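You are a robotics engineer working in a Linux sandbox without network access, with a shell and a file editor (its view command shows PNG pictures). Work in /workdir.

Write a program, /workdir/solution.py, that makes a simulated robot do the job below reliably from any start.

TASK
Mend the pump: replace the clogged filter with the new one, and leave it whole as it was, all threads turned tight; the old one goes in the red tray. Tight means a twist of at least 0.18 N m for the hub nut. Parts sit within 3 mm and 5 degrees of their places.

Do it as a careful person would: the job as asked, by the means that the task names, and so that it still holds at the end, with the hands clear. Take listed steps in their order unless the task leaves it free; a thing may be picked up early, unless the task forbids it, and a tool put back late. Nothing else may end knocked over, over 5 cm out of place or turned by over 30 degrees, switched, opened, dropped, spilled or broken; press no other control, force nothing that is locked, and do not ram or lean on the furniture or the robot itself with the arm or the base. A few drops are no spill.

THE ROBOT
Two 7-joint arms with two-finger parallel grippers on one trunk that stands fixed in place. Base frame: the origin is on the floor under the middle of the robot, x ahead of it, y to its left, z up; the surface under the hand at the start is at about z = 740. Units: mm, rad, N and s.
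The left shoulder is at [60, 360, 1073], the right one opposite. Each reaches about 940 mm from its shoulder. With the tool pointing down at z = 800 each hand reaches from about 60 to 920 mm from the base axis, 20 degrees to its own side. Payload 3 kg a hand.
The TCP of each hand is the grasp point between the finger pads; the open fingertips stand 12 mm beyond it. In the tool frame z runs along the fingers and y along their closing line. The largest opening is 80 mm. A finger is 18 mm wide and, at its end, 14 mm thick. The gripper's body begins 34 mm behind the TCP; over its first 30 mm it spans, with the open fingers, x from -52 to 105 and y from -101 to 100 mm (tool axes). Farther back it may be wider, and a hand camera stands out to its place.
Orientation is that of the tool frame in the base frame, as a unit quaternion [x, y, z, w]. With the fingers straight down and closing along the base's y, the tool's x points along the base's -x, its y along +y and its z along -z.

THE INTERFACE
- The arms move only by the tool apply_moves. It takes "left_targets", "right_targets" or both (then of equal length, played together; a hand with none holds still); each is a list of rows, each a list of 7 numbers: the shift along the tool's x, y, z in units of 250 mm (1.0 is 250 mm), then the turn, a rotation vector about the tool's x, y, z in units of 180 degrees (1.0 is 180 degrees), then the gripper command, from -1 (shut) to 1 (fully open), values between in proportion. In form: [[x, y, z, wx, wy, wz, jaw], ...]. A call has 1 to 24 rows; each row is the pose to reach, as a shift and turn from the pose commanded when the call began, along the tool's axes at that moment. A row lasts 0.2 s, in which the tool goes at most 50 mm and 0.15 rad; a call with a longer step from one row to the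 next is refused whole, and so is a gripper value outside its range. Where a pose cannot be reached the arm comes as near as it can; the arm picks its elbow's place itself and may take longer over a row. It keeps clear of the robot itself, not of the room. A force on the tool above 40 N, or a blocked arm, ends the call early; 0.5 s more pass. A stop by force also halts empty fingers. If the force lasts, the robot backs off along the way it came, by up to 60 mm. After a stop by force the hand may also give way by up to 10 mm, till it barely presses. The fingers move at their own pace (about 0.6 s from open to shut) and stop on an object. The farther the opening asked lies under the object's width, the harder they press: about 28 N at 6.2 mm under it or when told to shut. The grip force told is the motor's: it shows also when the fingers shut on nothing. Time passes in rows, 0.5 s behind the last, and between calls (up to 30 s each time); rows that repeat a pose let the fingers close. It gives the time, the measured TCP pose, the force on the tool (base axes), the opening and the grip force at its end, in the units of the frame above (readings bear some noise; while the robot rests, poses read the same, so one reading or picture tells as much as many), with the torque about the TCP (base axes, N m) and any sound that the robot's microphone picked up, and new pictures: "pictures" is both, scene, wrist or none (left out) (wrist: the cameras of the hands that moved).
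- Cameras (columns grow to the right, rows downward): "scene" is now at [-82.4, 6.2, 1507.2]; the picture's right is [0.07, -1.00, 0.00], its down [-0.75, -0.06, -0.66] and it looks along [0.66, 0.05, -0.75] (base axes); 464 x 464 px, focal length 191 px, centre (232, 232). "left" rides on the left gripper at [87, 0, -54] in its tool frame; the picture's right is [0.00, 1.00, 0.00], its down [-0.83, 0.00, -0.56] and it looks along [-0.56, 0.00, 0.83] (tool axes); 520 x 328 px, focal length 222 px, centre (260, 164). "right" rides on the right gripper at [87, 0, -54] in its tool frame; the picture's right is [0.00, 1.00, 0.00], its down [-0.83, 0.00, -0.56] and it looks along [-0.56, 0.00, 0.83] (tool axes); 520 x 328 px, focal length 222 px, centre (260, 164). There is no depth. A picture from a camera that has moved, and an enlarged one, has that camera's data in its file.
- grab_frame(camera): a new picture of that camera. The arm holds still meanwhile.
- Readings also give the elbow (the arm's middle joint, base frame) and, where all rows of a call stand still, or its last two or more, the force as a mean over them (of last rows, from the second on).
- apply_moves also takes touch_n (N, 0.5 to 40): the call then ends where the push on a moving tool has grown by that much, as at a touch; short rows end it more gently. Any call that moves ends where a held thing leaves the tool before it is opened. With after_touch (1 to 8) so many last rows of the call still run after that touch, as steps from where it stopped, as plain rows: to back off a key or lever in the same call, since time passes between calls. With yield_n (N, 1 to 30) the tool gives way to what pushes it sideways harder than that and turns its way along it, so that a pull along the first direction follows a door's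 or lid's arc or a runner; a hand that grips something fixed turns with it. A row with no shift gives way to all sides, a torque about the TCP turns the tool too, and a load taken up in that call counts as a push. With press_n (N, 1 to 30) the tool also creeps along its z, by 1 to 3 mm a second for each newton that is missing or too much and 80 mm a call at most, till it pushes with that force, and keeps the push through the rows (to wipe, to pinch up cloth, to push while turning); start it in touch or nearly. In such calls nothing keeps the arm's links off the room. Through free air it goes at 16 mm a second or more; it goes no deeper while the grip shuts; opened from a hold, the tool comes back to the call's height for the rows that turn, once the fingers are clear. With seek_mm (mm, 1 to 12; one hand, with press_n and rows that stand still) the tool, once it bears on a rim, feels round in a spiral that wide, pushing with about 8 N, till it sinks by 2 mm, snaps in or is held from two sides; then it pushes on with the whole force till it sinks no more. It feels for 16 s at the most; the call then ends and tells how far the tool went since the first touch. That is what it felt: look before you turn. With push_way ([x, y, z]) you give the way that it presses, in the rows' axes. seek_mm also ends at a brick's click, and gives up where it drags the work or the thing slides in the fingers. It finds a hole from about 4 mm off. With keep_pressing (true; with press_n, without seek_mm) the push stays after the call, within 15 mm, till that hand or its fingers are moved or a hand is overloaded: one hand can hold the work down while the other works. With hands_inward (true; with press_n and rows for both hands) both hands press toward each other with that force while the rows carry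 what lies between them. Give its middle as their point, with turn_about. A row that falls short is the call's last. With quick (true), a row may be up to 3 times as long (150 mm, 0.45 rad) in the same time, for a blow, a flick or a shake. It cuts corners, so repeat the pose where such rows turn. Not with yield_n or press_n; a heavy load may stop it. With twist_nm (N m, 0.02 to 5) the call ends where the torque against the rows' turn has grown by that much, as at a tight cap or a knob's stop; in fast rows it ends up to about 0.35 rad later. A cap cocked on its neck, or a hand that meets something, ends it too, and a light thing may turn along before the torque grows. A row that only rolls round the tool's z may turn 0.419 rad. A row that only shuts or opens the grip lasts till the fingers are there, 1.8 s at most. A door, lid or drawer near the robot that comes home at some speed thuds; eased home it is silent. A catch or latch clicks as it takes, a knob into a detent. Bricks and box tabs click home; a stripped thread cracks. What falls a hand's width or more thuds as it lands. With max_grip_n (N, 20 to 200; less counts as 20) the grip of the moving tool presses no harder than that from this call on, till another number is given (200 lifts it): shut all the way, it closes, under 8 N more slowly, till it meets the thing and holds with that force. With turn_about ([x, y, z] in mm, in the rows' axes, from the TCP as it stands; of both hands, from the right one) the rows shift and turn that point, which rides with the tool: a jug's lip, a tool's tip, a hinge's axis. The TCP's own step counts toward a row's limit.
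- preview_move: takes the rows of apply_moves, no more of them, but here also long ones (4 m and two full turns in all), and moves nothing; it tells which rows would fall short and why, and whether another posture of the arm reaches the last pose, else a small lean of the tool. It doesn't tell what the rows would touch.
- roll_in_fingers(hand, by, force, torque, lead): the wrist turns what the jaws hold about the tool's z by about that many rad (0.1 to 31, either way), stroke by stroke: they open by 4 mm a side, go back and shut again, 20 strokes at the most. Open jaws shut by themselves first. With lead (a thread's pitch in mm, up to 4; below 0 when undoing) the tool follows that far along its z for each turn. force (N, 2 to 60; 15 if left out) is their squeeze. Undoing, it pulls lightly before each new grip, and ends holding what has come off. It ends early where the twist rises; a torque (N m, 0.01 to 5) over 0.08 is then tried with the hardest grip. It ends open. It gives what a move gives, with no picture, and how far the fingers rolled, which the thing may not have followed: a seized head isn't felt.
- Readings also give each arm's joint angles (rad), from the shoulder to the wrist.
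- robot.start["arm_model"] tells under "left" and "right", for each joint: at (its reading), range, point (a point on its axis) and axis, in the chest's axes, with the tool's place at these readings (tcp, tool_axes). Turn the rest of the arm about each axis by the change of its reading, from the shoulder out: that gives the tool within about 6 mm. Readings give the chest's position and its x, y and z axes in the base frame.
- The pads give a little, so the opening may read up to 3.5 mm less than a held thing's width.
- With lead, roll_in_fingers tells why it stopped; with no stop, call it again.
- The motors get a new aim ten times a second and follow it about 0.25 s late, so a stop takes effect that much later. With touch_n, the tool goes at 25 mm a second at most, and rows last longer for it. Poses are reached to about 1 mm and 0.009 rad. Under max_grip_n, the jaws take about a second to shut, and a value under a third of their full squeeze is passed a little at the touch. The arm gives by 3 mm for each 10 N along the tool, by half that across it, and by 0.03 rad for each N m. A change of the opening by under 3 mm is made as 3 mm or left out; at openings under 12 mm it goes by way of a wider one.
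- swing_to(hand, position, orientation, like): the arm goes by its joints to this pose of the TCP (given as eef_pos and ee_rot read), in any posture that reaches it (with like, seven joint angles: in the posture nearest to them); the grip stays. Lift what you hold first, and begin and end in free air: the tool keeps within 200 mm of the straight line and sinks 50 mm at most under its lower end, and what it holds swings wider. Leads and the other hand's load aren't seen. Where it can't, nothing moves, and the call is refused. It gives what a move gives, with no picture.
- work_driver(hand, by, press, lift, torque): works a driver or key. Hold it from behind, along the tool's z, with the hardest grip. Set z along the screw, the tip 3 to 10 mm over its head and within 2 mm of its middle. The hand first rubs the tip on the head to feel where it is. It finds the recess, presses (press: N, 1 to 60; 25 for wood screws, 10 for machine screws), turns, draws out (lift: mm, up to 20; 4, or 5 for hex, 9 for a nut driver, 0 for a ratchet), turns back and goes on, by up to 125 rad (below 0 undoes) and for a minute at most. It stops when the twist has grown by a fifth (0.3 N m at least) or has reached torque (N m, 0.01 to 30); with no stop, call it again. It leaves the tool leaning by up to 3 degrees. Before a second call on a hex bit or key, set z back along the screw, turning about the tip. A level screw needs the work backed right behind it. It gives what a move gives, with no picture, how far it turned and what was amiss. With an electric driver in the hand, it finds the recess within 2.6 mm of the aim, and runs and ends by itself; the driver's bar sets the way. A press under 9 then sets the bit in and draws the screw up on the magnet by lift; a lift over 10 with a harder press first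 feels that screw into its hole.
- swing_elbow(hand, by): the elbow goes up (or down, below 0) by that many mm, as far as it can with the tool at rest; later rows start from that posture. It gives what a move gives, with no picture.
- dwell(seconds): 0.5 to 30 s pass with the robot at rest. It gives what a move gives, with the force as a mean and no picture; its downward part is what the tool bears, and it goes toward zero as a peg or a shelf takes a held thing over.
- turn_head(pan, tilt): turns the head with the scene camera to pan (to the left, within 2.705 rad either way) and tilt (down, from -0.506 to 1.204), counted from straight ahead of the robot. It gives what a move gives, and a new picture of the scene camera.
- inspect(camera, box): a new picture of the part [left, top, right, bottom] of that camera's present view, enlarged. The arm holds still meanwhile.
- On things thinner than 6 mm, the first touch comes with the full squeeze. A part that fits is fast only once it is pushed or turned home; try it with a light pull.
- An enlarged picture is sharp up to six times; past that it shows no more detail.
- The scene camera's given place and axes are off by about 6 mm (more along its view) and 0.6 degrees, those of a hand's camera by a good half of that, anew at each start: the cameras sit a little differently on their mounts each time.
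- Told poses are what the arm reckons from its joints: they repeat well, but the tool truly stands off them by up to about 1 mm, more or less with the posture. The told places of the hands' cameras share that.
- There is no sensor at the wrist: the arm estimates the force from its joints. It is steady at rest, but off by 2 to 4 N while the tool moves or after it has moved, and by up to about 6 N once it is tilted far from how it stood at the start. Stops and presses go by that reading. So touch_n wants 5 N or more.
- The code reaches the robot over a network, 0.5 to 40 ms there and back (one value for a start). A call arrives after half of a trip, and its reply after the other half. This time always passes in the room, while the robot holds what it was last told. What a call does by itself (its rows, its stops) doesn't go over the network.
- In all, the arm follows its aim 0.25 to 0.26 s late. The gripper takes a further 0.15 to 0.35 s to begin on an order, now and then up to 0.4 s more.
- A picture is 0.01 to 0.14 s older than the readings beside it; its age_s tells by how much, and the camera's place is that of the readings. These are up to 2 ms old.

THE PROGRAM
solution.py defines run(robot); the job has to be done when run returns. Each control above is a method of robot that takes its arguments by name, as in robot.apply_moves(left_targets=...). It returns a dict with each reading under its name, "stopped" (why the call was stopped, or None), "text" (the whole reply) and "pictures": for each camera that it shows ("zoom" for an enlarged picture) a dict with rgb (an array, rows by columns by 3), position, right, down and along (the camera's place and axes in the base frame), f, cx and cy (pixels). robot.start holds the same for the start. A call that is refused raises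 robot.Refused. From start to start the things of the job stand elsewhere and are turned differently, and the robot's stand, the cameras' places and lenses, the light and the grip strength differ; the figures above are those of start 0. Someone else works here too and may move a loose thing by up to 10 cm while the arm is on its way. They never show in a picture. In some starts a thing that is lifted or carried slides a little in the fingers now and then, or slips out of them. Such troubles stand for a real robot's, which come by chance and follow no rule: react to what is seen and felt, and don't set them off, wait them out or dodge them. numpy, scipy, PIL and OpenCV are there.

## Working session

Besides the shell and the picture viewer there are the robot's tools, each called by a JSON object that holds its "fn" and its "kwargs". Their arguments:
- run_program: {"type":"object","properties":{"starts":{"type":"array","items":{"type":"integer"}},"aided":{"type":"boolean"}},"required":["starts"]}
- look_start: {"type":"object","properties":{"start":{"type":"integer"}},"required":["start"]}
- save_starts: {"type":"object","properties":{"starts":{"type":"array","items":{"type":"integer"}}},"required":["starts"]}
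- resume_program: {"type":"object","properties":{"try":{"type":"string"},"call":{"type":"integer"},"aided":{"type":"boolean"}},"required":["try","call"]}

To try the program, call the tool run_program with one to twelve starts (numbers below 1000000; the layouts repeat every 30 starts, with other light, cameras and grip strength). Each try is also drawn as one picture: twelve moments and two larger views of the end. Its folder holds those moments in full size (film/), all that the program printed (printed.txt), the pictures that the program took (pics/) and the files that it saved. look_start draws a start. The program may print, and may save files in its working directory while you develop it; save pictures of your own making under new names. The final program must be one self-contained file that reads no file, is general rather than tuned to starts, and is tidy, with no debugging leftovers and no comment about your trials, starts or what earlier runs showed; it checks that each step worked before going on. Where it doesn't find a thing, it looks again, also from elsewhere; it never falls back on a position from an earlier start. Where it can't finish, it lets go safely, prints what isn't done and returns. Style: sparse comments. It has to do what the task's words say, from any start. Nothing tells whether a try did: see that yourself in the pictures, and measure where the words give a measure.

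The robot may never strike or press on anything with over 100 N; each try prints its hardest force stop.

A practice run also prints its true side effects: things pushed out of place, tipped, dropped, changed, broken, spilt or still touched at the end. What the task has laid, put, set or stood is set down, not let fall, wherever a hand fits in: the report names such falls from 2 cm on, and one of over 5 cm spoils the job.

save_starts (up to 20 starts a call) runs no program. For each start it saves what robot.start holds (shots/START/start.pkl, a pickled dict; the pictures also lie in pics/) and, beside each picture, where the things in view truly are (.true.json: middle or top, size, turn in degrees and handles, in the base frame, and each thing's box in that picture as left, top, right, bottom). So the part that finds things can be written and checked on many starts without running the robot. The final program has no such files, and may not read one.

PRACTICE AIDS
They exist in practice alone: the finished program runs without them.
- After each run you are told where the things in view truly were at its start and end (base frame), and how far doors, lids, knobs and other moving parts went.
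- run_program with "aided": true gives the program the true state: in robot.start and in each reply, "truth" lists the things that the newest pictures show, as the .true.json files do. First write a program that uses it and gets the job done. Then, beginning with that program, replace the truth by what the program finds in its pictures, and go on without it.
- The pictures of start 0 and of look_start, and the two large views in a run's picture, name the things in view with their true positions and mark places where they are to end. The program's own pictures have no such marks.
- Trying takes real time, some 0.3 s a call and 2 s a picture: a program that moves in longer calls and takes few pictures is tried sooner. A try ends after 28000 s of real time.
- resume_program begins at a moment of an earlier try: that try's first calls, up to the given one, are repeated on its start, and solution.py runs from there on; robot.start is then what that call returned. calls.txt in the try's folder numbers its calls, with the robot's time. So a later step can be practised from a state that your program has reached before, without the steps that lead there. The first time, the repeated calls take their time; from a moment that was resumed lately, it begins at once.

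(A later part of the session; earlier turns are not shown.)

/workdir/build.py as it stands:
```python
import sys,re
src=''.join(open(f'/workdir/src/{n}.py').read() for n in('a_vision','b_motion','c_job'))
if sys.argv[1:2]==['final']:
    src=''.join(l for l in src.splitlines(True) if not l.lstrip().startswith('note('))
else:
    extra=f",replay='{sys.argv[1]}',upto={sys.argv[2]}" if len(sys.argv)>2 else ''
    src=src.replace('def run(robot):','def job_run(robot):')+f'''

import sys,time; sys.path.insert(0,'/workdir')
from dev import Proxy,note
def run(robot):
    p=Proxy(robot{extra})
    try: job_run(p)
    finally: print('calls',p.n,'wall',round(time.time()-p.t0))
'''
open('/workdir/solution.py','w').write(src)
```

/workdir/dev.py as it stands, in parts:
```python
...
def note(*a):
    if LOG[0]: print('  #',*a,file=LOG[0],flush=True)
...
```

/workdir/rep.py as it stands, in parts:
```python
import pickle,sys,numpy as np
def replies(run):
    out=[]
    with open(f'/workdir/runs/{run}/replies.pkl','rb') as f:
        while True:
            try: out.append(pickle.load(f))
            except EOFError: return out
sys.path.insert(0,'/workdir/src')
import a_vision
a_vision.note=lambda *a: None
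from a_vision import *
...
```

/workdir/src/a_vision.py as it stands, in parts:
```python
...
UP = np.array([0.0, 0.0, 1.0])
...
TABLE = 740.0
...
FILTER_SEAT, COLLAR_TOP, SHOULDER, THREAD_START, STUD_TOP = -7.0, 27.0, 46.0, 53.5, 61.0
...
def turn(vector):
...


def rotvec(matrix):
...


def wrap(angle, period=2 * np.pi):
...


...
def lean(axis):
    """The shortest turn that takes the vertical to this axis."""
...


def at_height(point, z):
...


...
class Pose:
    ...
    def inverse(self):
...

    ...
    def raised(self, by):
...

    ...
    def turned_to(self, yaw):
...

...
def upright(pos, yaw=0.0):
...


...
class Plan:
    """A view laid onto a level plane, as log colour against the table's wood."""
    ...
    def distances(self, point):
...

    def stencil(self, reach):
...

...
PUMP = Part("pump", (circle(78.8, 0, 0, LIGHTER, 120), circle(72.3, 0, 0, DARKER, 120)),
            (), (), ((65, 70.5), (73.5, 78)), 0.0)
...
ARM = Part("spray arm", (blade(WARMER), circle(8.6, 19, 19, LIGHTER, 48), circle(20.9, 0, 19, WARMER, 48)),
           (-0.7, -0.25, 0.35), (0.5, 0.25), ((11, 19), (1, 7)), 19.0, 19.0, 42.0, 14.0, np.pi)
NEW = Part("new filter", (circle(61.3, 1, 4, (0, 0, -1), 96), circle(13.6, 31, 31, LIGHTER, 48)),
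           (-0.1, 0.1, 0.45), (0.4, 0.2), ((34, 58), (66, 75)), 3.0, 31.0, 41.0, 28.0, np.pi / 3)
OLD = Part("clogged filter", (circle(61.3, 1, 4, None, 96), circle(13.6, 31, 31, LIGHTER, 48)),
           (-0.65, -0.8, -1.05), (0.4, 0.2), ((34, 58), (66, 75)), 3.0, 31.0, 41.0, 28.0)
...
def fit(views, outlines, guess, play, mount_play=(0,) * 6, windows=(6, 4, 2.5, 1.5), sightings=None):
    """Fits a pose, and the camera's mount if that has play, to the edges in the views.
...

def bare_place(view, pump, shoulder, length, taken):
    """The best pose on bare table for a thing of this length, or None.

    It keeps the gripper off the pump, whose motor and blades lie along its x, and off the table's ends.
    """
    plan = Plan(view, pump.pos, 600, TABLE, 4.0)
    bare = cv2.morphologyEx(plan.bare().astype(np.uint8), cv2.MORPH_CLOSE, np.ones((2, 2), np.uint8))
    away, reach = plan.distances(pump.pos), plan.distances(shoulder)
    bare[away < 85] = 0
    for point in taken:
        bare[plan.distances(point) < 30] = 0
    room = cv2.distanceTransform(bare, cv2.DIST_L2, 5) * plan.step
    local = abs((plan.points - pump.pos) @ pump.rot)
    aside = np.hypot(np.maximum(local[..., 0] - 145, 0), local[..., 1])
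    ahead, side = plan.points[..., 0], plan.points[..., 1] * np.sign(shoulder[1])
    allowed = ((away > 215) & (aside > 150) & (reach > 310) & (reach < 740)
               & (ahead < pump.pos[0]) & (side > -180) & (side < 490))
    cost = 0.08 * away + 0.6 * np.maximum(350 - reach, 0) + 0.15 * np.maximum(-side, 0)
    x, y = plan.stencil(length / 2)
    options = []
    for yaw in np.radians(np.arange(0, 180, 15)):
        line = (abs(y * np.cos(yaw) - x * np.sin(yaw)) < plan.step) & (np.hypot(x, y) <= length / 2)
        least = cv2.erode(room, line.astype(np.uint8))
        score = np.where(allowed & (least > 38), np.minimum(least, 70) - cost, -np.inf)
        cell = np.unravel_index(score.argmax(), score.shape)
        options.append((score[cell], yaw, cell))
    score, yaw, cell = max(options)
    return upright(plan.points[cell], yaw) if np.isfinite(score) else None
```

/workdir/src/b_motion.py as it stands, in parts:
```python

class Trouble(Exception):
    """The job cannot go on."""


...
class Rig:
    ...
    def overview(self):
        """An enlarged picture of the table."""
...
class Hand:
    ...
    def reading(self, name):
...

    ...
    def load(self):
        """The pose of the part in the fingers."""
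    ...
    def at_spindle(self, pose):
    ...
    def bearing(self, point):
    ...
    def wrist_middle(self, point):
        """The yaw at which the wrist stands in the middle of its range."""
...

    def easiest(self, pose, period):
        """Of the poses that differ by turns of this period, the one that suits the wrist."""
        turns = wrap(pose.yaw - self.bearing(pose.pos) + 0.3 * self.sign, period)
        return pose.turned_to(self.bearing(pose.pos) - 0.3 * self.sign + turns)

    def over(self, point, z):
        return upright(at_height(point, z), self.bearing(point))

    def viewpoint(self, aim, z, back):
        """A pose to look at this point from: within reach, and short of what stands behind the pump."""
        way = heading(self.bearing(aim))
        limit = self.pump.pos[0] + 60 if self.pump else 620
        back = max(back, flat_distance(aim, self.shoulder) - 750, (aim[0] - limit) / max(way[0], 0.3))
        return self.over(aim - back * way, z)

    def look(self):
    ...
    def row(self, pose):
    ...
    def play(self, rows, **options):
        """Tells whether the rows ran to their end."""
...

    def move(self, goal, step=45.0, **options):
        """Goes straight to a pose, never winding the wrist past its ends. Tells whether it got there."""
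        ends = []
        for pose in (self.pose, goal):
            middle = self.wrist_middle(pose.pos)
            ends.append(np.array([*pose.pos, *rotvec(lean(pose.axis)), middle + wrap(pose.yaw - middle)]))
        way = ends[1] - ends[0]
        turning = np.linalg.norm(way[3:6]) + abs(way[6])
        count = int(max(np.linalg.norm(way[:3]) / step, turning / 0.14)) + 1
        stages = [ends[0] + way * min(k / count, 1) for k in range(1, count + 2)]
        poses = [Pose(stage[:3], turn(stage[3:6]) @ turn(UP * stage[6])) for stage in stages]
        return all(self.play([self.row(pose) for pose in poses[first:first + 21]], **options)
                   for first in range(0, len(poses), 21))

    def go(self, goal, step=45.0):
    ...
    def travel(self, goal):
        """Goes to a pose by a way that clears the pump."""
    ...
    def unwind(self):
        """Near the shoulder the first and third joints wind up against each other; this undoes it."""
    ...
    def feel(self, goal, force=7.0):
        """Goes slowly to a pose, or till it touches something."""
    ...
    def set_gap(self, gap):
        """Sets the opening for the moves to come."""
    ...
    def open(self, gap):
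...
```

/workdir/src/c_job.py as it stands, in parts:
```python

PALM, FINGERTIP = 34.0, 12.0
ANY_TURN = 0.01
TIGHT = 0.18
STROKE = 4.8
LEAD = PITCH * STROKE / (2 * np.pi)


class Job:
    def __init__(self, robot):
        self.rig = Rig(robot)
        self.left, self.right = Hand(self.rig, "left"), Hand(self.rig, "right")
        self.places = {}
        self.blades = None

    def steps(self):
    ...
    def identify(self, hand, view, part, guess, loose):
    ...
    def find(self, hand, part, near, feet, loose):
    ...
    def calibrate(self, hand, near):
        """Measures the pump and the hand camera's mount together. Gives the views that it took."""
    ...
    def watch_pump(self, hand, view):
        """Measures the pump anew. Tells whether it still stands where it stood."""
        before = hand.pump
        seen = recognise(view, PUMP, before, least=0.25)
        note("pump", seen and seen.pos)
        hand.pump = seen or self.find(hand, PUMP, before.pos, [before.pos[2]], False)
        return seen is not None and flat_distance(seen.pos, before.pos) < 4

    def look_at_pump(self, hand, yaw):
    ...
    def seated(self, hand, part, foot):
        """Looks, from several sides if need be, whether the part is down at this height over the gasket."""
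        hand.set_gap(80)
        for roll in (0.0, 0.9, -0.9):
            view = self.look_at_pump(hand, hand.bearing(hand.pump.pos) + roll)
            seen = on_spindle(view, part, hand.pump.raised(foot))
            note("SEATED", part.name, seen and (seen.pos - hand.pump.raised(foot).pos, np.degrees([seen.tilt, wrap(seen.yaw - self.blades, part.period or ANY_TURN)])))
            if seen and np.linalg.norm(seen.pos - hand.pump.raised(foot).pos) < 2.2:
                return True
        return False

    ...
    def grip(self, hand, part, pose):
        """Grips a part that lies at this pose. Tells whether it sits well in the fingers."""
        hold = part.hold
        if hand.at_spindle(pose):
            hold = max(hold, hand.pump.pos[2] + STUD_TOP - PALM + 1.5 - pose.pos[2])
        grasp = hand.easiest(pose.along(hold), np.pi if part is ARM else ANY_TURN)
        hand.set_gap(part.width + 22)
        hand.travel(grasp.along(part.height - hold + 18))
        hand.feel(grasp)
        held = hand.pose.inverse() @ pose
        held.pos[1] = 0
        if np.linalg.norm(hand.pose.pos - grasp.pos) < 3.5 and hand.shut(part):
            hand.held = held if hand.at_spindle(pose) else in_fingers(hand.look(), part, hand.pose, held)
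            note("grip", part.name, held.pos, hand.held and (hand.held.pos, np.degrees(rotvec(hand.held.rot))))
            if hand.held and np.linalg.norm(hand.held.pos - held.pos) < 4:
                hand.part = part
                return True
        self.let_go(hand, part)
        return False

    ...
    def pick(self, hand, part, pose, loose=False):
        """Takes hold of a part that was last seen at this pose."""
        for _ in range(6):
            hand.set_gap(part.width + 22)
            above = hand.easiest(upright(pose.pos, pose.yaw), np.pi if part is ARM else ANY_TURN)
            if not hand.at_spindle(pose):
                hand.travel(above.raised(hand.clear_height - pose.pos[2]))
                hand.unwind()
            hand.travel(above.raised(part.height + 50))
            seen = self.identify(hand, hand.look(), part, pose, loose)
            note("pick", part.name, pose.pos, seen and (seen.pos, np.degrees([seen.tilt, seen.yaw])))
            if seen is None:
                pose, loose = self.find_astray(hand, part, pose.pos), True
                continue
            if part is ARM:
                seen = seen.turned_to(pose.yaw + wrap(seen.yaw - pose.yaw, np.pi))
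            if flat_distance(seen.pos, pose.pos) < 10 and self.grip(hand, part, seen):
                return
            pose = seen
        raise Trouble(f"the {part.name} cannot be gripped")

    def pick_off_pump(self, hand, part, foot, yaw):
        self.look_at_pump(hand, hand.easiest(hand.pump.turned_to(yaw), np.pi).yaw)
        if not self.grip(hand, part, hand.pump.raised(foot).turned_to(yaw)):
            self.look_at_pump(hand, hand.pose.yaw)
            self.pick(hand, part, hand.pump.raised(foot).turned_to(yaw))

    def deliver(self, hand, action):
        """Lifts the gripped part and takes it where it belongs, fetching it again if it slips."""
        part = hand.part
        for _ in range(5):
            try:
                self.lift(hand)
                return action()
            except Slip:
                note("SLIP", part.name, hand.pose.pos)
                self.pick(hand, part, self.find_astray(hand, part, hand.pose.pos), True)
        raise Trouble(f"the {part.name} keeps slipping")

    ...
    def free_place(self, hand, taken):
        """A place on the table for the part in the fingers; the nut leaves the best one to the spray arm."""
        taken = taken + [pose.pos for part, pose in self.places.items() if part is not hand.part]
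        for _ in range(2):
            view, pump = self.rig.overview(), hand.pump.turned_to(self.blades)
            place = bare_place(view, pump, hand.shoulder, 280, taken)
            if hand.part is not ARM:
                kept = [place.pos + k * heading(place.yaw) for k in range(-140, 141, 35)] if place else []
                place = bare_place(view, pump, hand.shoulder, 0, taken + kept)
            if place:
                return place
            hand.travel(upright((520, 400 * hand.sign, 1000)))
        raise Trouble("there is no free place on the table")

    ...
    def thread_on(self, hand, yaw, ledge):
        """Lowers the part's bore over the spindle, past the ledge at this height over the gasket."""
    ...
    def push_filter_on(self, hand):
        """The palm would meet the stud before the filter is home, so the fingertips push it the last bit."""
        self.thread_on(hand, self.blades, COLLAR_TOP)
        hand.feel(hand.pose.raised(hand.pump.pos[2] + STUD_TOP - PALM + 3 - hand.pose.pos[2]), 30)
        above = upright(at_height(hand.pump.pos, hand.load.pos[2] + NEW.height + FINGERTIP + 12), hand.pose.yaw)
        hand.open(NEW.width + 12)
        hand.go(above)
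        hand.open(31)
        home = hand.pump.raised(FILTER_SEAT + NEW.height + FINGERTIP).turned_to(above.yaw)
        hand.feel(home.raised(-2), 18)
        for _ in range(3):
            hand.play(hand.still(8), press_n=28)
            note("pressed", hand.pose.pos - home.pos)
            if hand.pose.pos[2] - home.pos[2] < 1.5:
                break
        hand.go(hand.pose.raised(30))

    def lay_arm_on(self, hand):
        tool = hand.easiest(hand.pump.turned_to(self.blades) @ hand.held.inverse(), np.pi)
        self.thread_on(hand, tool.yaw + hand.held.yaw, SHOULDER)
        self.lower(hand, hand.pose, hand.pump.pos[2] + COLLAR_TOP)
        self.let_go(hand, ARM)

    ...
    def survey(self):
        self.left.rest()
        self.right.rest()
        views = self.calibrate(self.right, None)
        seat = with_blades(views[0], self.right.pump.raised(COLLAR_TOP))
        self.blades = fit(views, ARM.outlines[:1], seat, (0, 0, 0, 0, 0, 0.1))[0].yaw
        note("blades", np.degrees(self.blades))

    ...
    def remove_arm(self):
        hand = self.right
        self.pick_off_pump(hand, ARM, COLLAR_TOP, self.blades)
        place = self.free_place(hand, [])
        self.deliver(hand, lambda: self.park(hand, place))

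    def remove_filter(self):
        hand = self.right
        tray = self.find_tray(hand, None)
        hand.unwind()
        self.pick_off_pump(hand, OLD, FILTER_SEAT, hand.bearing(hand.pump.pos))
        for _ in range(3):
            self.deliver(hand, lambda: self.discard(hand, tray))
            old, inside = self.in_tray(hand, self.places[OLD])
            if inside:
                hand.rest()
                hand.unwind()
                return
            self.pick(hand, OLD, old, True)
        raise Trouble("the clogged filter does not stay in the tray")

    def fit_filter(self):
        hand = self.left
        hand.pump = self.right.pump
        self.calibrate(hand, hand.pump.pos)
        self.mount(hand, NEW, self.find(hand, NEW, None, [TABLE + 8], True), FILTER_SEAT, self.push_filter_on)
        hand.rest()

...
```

```bash
cd /workdir; python3 - <<'E'
def sub(s,a,b):
    assert s.count(a)==1,(s.count(a),a)
    return s.replace(a,b)
s=open('src/a_vision.py').read()
old=s[s.index('def bare_place('):]
new='''def off_pump(points, pump):
    """How far points lie, seen from above, from the pump, whose motor and blades run along its x."""
    x, y, _ = np.moveaxis(abs((points - pump.pos) @ pump.rot), -1, 0)
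    return np.minimum(np.hypot(x, y) - 85, np.hypot(np.maximum(x - 125, 0), y) - 30)


def bare_place(view, pump, shoulder, length, taken):
    """The best pose on bare table for a thing of this length, with room for the gripper; or None."""
    plan = Plan(view, pump.pos, 600, TABLE, 4.0)
    bare = cv2.morphologyEx(plan.bare().astype(np.uint8), cv2.MORPH_CLOSE, np.ones((2, 2), np.uint8))
    away, reach = off_pump(plan.points, pump), plan.distances(shoulder)
    bare[away < 0] = 0
    for point in taken:
        bare[plan.distances(point) < 30] = 0
    room = cv2.distanceTransform(bare, cv2.DIST_L2, 5) * plan.step
    ahead, side = plan.points[..., 0], plan.points[..., 1] * np.sign(shoulder[1])
    allowed = (reach > 310) & (reach < 740) & (ahead < pump.pos[0]) & (side > -180) & (side < 490)
    cost = 0.08 * away + 0.8 * np.maximum(350 - reach, 0) + 0.1 * np.maximum(-side, 0)

    def least_along(image, span, yaw):
        x, y = plan.stencil(span / 2)
        line = (abs(y * np.cos(yaw) - x * np.sin(yaw)) < plan.step) & (np.hypot(x, y) <= span / 2)
        return cv2.erode(image, line.astype(np.uint8))

    options = []
    for yaw in np.radians(np.arange(0, 180, 15)):
        for_part = least_along(room, length, yaw)
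        for_gripper = least_along(away, 130, yaw + np.pi / 2) - 45
        score = np.minimum(for_part, 65) + 0.5 * np.minimum(for_gripper, 110) - cost
        score[~allowed | (for_part < 38) | (for_gripper < 15)] = -np.inf
        cell = np.unravel_index(score.argmax(), score.shape)
        options.append((score[cell], yaw, cell))
    score, yaw, cell = max(options)
    return upright(plan.points[cell], yaw) if np.isfinite(score) else None
'''
s=s.replace(old,new)
open('src/a_vision.py','w').write(s)

s=open('src/b_motion.py').read()
old=s[s.index('    def easiest('):s.index('    def over(')]
s=s.replace(old,'''    def easiest(self, pose, period):
        """Of the poses that differ by turns of this period, one that suits the wrist and spares the pump."""
        easy = self.bearing(pose.pos) - 0.3 * self.sign
        nearest = easy + wrap(pose.yaw - easy, period)
        if self.at_spindle(pose):
            return pose.turned_to(nearest)

        def merit(yaw):
            body = pose.pos + GRIPPER @ turn(UP * yaw).T
            return min(off_pump(body, self.pump).min(), 15) - 6 * abs(yaw - easy)

        turns = max(period, 0.25) * np.arange(-6, 7)
        return pose.turned_to(max(nearest + turns[abs(turns) < 1.6], key=merit))

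''')
s=sub(s,'''

class Trouble(''','''

PALM, FINGERTIP = 34.0, 12.0
GRIPPER = np.array([(x, y, 0) for x in (-105, -50, 0, 52) for y in (-100, -50, 0, 50, 100)], float)


class Trouble(''')
old=s[s.index('    def move('):s.index('    def go(')]
s=s.replace(old,'''    def way_to(self, goal, step):
        """Poses on the straight way to the goal, never winding the wrist past its ends."""
        ends = []
        for pose in (self.pose, goal):
            middle = self.wrist_middle(pose.pos)
            ends.append(np.array([*pose.pos, *rotvec(lean(pose.axis)), middle + wrap(pose.yaw - middle)]))
        way = ends[1] - ends[0]
        turning = np.linalg.norm(way[3:6]) + abs(way[6])
        count = int(max(np.linalg.norm(way[:3]) / step, turning / 0.14)) + 1
        stages = [ends[0] + way * min(k / count, 1) for k in range(1, count + 2)]
        return [Pose(stage[:3], turn(stage[3:6]) @ turn(UP * stage[6])) for stage in stages]

    def move(self, goal, step=45.0, **options):
        """Tells whether the hand got to the goal."""
        for _ in range(8):
            poses = self.way_to(goal, step)
            last = len(poses) <= 22
            if not self.play([self.row(pose) for pose in (poses if last else poses[:18])], **options):
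                return False
            if last:
                return True
        return False

''')
open('src/b_motion.py','w').write(s)

s=open('src/c_job.py').read()
s=sub(s,'PALM, FINGERTIP = 34.0, 12.0\n','')
s=sub(s,'        self.blades = None\n','')
s=sub(s,'''        hand.pump = seen or self.find(hand, PUMP, before.pos, [before.pos[2]], False)''','''        hand.pump = seen or self.find(hand, PUMP, before.pos, [before.pos[2]], False).turned_to(before.yaw)''')
s=sub(s,'''            if not hand.at_spindle(pose):
                hand.travel(above.raised(hand.clear_height - pose.pos[2]))
                hand.unwind()
            hand.travel(above.raised(part.height + 50))
            seen = self.identify(hand, hand.look(), part, pose, loose)
''','''            if hand.at_spindle(pose):
                view = self.look_at_pump(hand, above.yaw)
            else:
                hand.travel(above.raised(hand.clear_height - pose.pos[2]))
                hand.unwind()
                hand.travel(above.raised(part.height + 50))
                view = hand.look()
            seen = self.identify(hand, view, part, pose, loose)
''')
s=sub(s,'''    def pick_off_pump(self, hand, part, foot, yaw):
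        self.look_at_pump(hand, hand.easiest(hand.pump.turned_to(yaw), np.pi).yaw)
        if not self.grip(hand, part, hand.pump.raised(foot).turned_to(yaw)):
            self.look_at_pump(hand, hand.pose.yaw)
            self.pick(hand, part, hand.pump.raised(foot).turned_to(yaw))
''','''    def pick_off_pump(self, hand, part, foot):
        hand.set_gap(part.width + 22)
        self.look_at_pump(hand, hand.easiest(hand.pump, part.period or ANY_TURN).yaw)
        if not self.grip(hand, part, hand.pump.raised(foot)):
            self.pick(hand, part, hand.pump.raised(foot))
''')
s=sub(s,'''                note("SLIP", part.name, hand.pose.pos)
''','''                note("SLIP", part.name, hand.pose.pos)
                hand.open(80)
''')
s=sub(s,"view, pump = self.rig.overview(), hand.pump.turned_to(self.blades)","view = self.rig.overview()")
s=s.replace("bare_place(view, pump,","bare_place(view, hand.pump,")
old=s[s.index('        self.thread_on(hand, self.blades, COLLAR_TOP)'):s.index('    def lay_arm_on')]
s=s.replace(old,'''        self.thread_on(hand, hand.pump.yaw, COLLAR_TOP)
        hand.feel(hand.pose.raised(hand.pump.pos[2] + STUD_TOP - PALM + 3 - hand.pose.pos[2]), 28)
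        above = upright(at_height(hand.pump.pos, hand.load.pos[2] + NEW.height + FINGERTIP + 12), hand.pose.yaw)
        hand.open(NEW.width + 12)
        hand.go(above)
        hand.open(31)
        home = hand.pump.raised(FILTER_SEAT + NEW.height + FINGERTIP).turned_to(above.yaw)
        for force in (22, 28):
            hand.feel(home.raised(-0.45 * force), force)
            note("pressed", hand.pose.pos - home.pos, hand.reading("contact_force"))
            if hand.pose.pos[2] - home.pos[2] < 1.5:
                break
        hand.go(hand.pose.raised(35), 10.0)

''')
s=sub(s,"hand.easiest(hand.pump.turned_to(self.blades) @ hand.held.inverse(), np.pi)","hand.easiest(hand.pump @ hand.held.inverse(), np.pi)")
s=sub(s,'''        self.blades = fit(views, ARM.outlines[:1], seat, (0, 0, 0, 0, 0, 0.1))[0].yaw
        note("blades", np.degrees(self.blades))''','''        arm, _, _ = fit(views, ARM.outlines[:1], seat, (0, 0, 0, 0, 0, 0.1))
        self.right.pump = self.right.pump.turned_to(arm.yaw)
        note("blades", np.degrees(arm.yaw))''')
s=sub(s,"self.pick_off_pump(hand, ARM, COLLAR_TOP, self.blades)","self.pick_off_pump(hand, ARM, COLLAR_TOP)")
s=sub(s,'''        self.pick_off_pump(hand, OLD, FILTER_SEAT, hand.bearing(hand.pump.pos))
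''','''        self.pick_off_pump(hand, OLD, FILTER_SEAT)
        # The stud keeps the fingers high on the collar; eased up a little, the filter gives a deeper hold.
        with suppress(Slip):
            hand.go(hand.pose.raised(12), 3.0)
        hand.open(OLD.width + 22)
        self.pick(hand, OLD, hand.pump.raised(FILTER_SEAT + 6))
''')
s=sub(s,'''        self.calibrate(hand, hand.pump.pos)
''','''        self.calibrate(hand, hand.pump.pos)
        hand.pump = hand.pump.turned_to(self.right.pump.yaw)
''')
s=s.replace("wrap(seen.yaw - self.blades,","wrap(seen.yaw - hand.pump.yaw,")
open('src/c_job.py','w').write(s)
E
grep -n blades src/c_job.py | cut -c1-120; python3 build.py; python3 tp.py | paste - - | sed 's/array//g'
```

```text
423:        seat = with_blades(views[0], self.right.pump.raised(COLLAR_TOP))
426:        note("blades", np.degrees(arm.yaw))
0 (([ 440., -253.]), 395) (([ 344., -125.]), 369)	1 (([ 398., -463.]), 353) (([282., -11.]), 414)
2 (([ 388., -238.]), 350) (([264., -74.]), 351)	3 (([ 414., -185.]), 395) (([350., -57.]), 419)
4 (([403., -68.]), 450) (([335.,   0.]), 453)	5 (([ 442., -372.]), 382) (([286., -56.]), 379)
6 (([ 553., -253.]), 504) (([ 457., -137.]), 455)	7 (([ 410., -249.]), 367) (([342., -53.]), 417)
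8 (([ 497., -266.]), 447) (([ 429., -118.]), 441)	9 (([ 414., -260.]), 368) (([314., -56.]), 396)
10 (([ 389., -481.]), 351) (([ 389., -241.]), 350)	11 (([ 404., -182.]), 387) (([380., -34.]), 457)
12 (([ 410., -283.]), 358) (([258., -47.]), 370)	13 (([ 405., -208.]), 377) (([309.,   0.]), 438)
14 (([261.,  39.]), 447) (([ 361., -181.]), 350)	15 (([ 387., -487.]), 351) (([271., -79.]), 351)
16 (([ 403., -277.]), 353) (([347., -61.]), 414)	17 (([ 412., -183.]), 394) (([400.,  -3.]), 493)
18 (([ 461., -302.]), 405) (([365., -22.]), 455)	19 (([ 464., -212.]), 430) (([444.,   0.]), 526)
20 (([ 437., -392.]), 378) (([329.,  72.]), 509)	21 (([ 415., -211.]), 385) (([395., -23.]), 475)
22 (([343., -51.]), 419) (([267.,   5.]), 420)	23 (([ 507., -290.]), 452) (([ 455., -102.]), 472)
24 (([ 368., -192.]), 351) (([316., -20.]), 426)	25 (([ 456., -252.]), 410) (([360., -88.]), 405)
26 (([ 379., -139.]), 388) (([ 475., -199.]), 445)	27 (([ 412., -395.]), 354) (([328., -75.]), 391)
28 (([ 456., -225.]), 418) (([400., -17.]), 483)	29 (([ 465., -393.]), 406) (([301., -73.]), 375)
r1 (([ 398., -463.]), 353) (([282., -11.]), 414)	r4 (([403., -68.]), 450) (([335.,   0.]), 453)
r5 (([ 442., -372.]), 382) (([286., -56.]), 379)	r6 (([ 553., -253.]), 504) (([ 457., -137.]), 455)
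r8 (([ 489., -262.]), 440) (([ 429., -118.]), 441)	
```

View /workdir/pics/m.png

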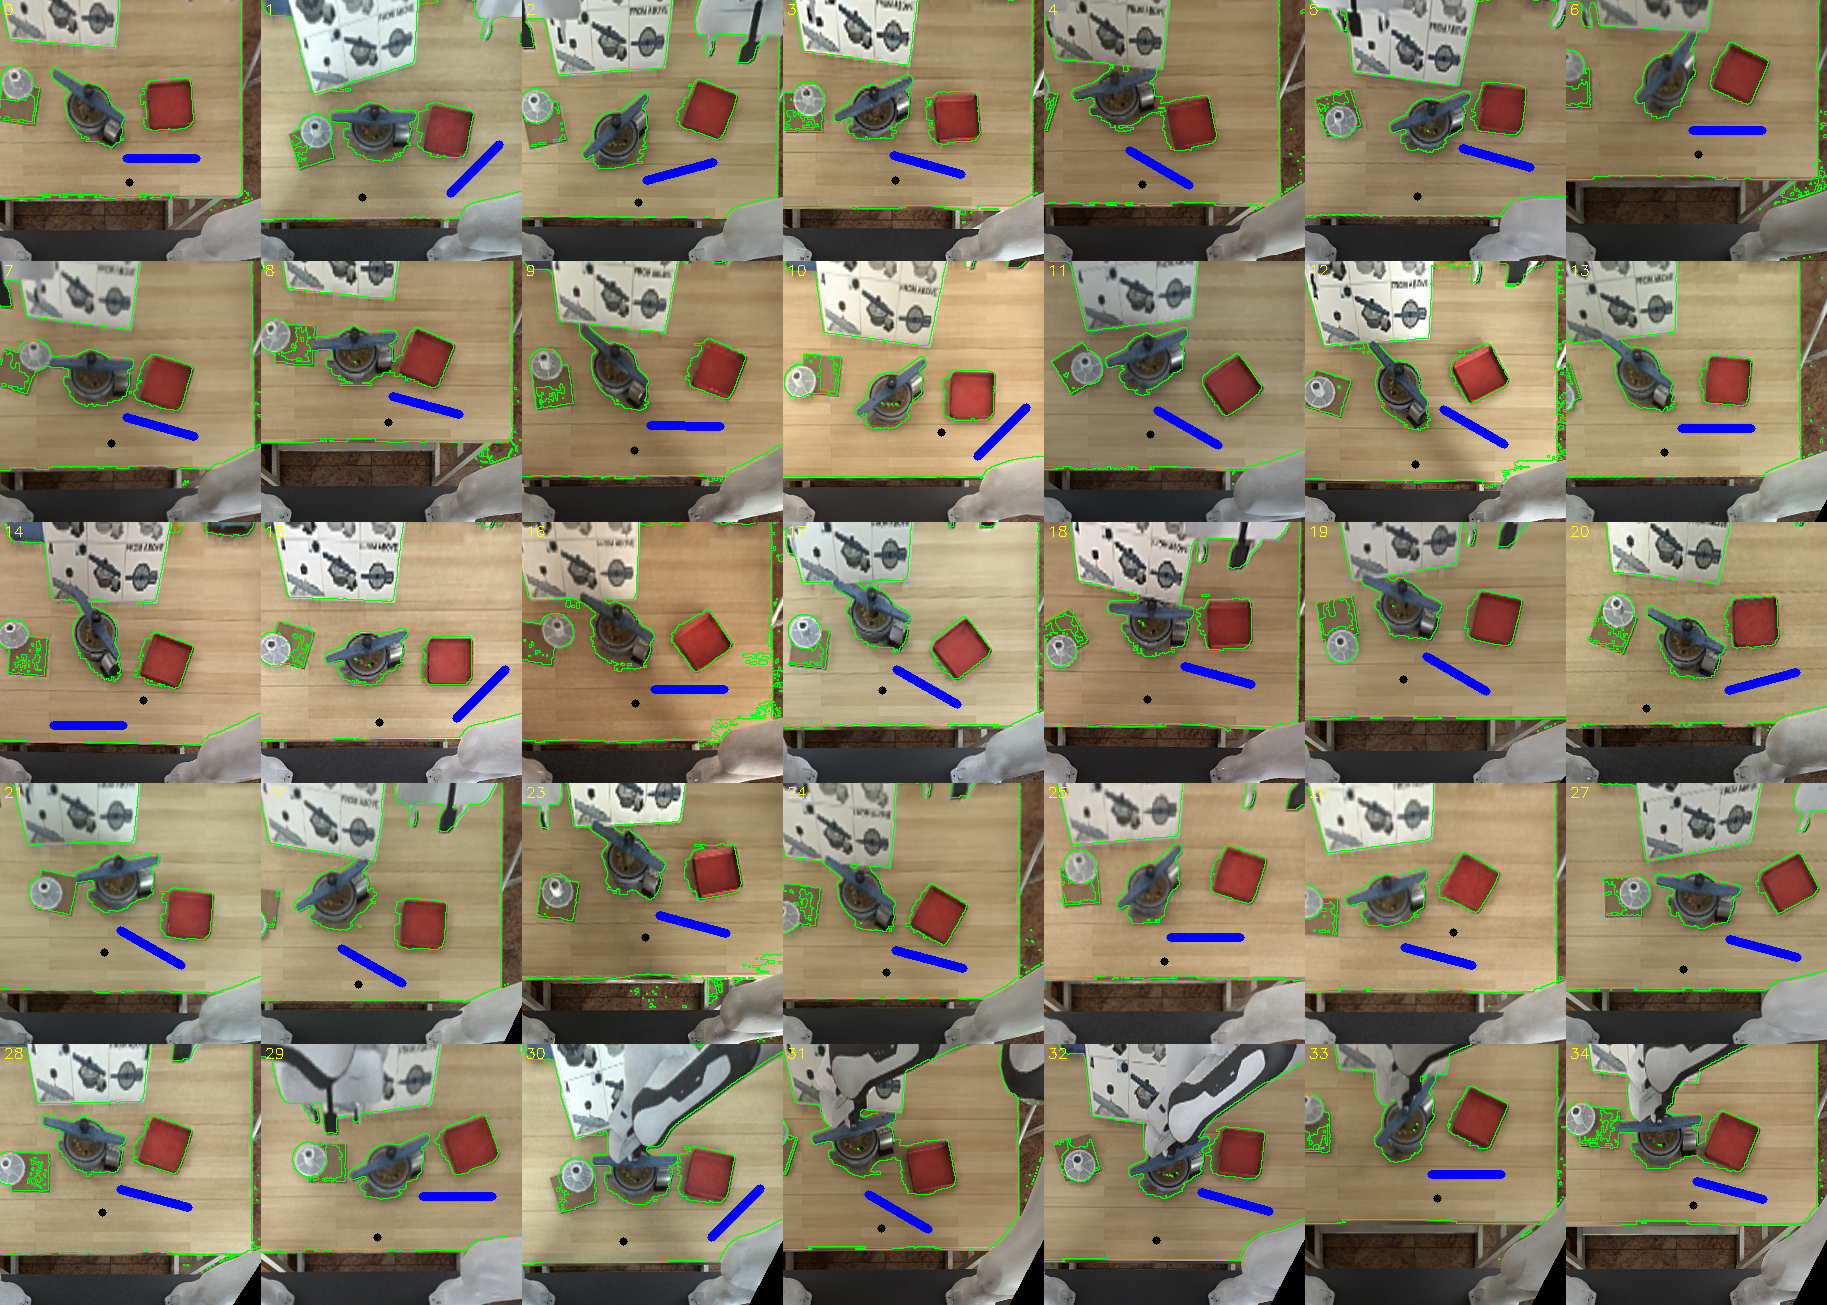

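```bash
cd /workdir; ls; wc -l src/*.py solution.py; cat build.py; cat sm.sh; cat dev.py
```

```text
__pycache__
build.py
dev.py
exp_reasm.py
keep
lib.py
meas.py
meas2.py
mont.py
ortho.py
ov.py
pics
rep.py
runs
shots
sm.sh
snaps.py
solution.py
src
start0
t1.py
t2.py
t3.py
t4.py
tab.py
tf.py
tf2.py
tf3.py
tf4.py
tf5.py
tf6.py
tp.py
tq.py
tq2.py
tv.py
   456 src/a_vision.py
   217 src/b_motion.py
   511 src/c_job.py
  1192 solution.py
  2376 total
import sys,re
src=''.join(open(f'/workdir/src/{n}.py').read() for n in('a_vision','b_motion','c_job'))
if sys.argv[1:2]==['final']:
    src=''.join(l for l in src.splitlines(True) if not l.lstrip().startswith('note('))
else:
    extra=f",replay='{sys.argv[1]}',upto={sys.argv[2]}" if len(sys.argv)>2 else ''
    src=src.replace('def run(robot):','def job_run(robot):')+f'''

import sys,time; sys.path.insert(0,'/workdir')
from dev import Proxy,note
def run(robot):
    p=Proxy(robot{extra})
    try: job_run(p)
    finally: print('calls',p.n,'wall',round(time.time()-p.t0))
'''
open('/workdir/solution.py','w').write(src)
#!/bin/bash
# summary of the notable lines of runs
for d in "$@"; do echo "== $d: $(head -c 150 runs/$d/printed.txt | head -n 1)"; grep -E "# (SLIP|SEEK|PARKED|IN TRAY|SEATED|TIGHT|pressed|pull|measure)|# load.*(False|None)|# (pump|pick.*|grip.*) None|passed i|blocked|out of reach" runs/$d/log.txt | sed 's/array//g; s/np.float64//g; s/  */ /g' | cut -c1-${W:-130}; done
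import sys,time,pickle,os,traceback,numpy as np
np.set_printoptions(precision=2,suppress=True,linewidth=200)
LOG=[None]
def note(*a):
    if LOG[0]: print('  #',*a,file=LOG[0],flush=True)
SHORT={'hub nut':'N','blue spray arm':'A','new filter':'F','clogged filter':'O','dishwasher pump':'P','red tray':'T','spare part board':'B','pump leaflet':'L'}
class Proxy:
    def __init__(s,robot,replay=None,upto=0,calls=900,wall=2700):
        s.r=robot; s.Refused=robot.Refused; s.n=0; s.t0=time.time(); s.calls=calls; s.wall=wall; s.upto=upto; s.truth={}
        LOG[0]=open('log.txt','w'); s.out=open('replies.pkl','wb')
        s.old=open(f'/workdir/runs/{replay}/replies.pkl','rb') if replay else None
        s.start=pickle.load(s.old)[1] if replay else robot.start
        pickle.dump(('start',s.start),s.out); s.hand='right'; s.changes(s.start)
    def changes(s,r):
        o=[]
        for t in r.get('truth') or []:
            if t['name'] not in SHORT: continue
            v=f"{SHORT[t['name']]}{[int(c) for c in t['centre']]} y{t.get('yaw',0):.0f} t{t.get('tilt',0)} f{t['foot_top_z'][0]:.0f}".replace(', ',',')
            if s.truth.get(t['name'])!=v: s.truth[t['name']]=v; o.append(v)
        if o: print('  TRUE',' '.join(o),file=LOG[0],flush=True)
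    def __getattr__(s,name):
        def f(**kw):
            s.n+=1
            if s.n>s.calls or time.time()-s.t0>s.wall: raise RuntimeError('budget')
            if s.n<=s.upto:
                nm,r=pickle.load(s.old); assert nm==name,(s.n,nm,name)
            else: r=getattr(s.r,name)(**kw)
            pickle.dump((name,r),s.out); s.out.flush()
            if 'left_targets' in kw or kw.get('camera')=='left' or kw.get('hand')=='left': s.hand='left'
            elif 'right_targets' in kw or kw.get('camera')=='right' or kw.get('hand')=='right': s.hand='right'
            h=s.hand; st=[x.name for x in traceback.extract_stack()[:-1] if x.filename.endswith('solution.py') and x.name not in('run','call','play','<lambda>','<genexpr>','deliver','move','job_run')]
            rows=kw.get(h+'_targets'); opt={k:v for k,v in kw.items() if not k.endswith('targets') and k!='camera'}
            ex=[f'{k}={v}' for k,v in r.items() if not k.startswith(('left_','right_','chest','head','text','pictures','truth','time_s','stopped','left joints','right joints','stops so far'))]
            if name in('grab_frame','inspect'): print(s.n,name,kw.get('camera'),'>'.join(st[-3:]),file=LOG[0],flush=True)
            else: print(s.n,r.get('time_s'),'>'.join(st[-3:]),h[0],len(rows) if rows else name,opt or '',r.get(h+'_eef_pos'),'q3,7',r[h+'_joint angles'][2],r[h+'_joint angles'][6],'F',r.get(h+'_contact_force'),'Tz',r[h+'_wrist_torque'][2],'g',r.get(h+'_finger_gap'),(r.get('stopped') or '')[:60],*[e[:200] for e in ex],file=LOG[0],flush=True)
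            s.changes(r)
            return r
        return f
```

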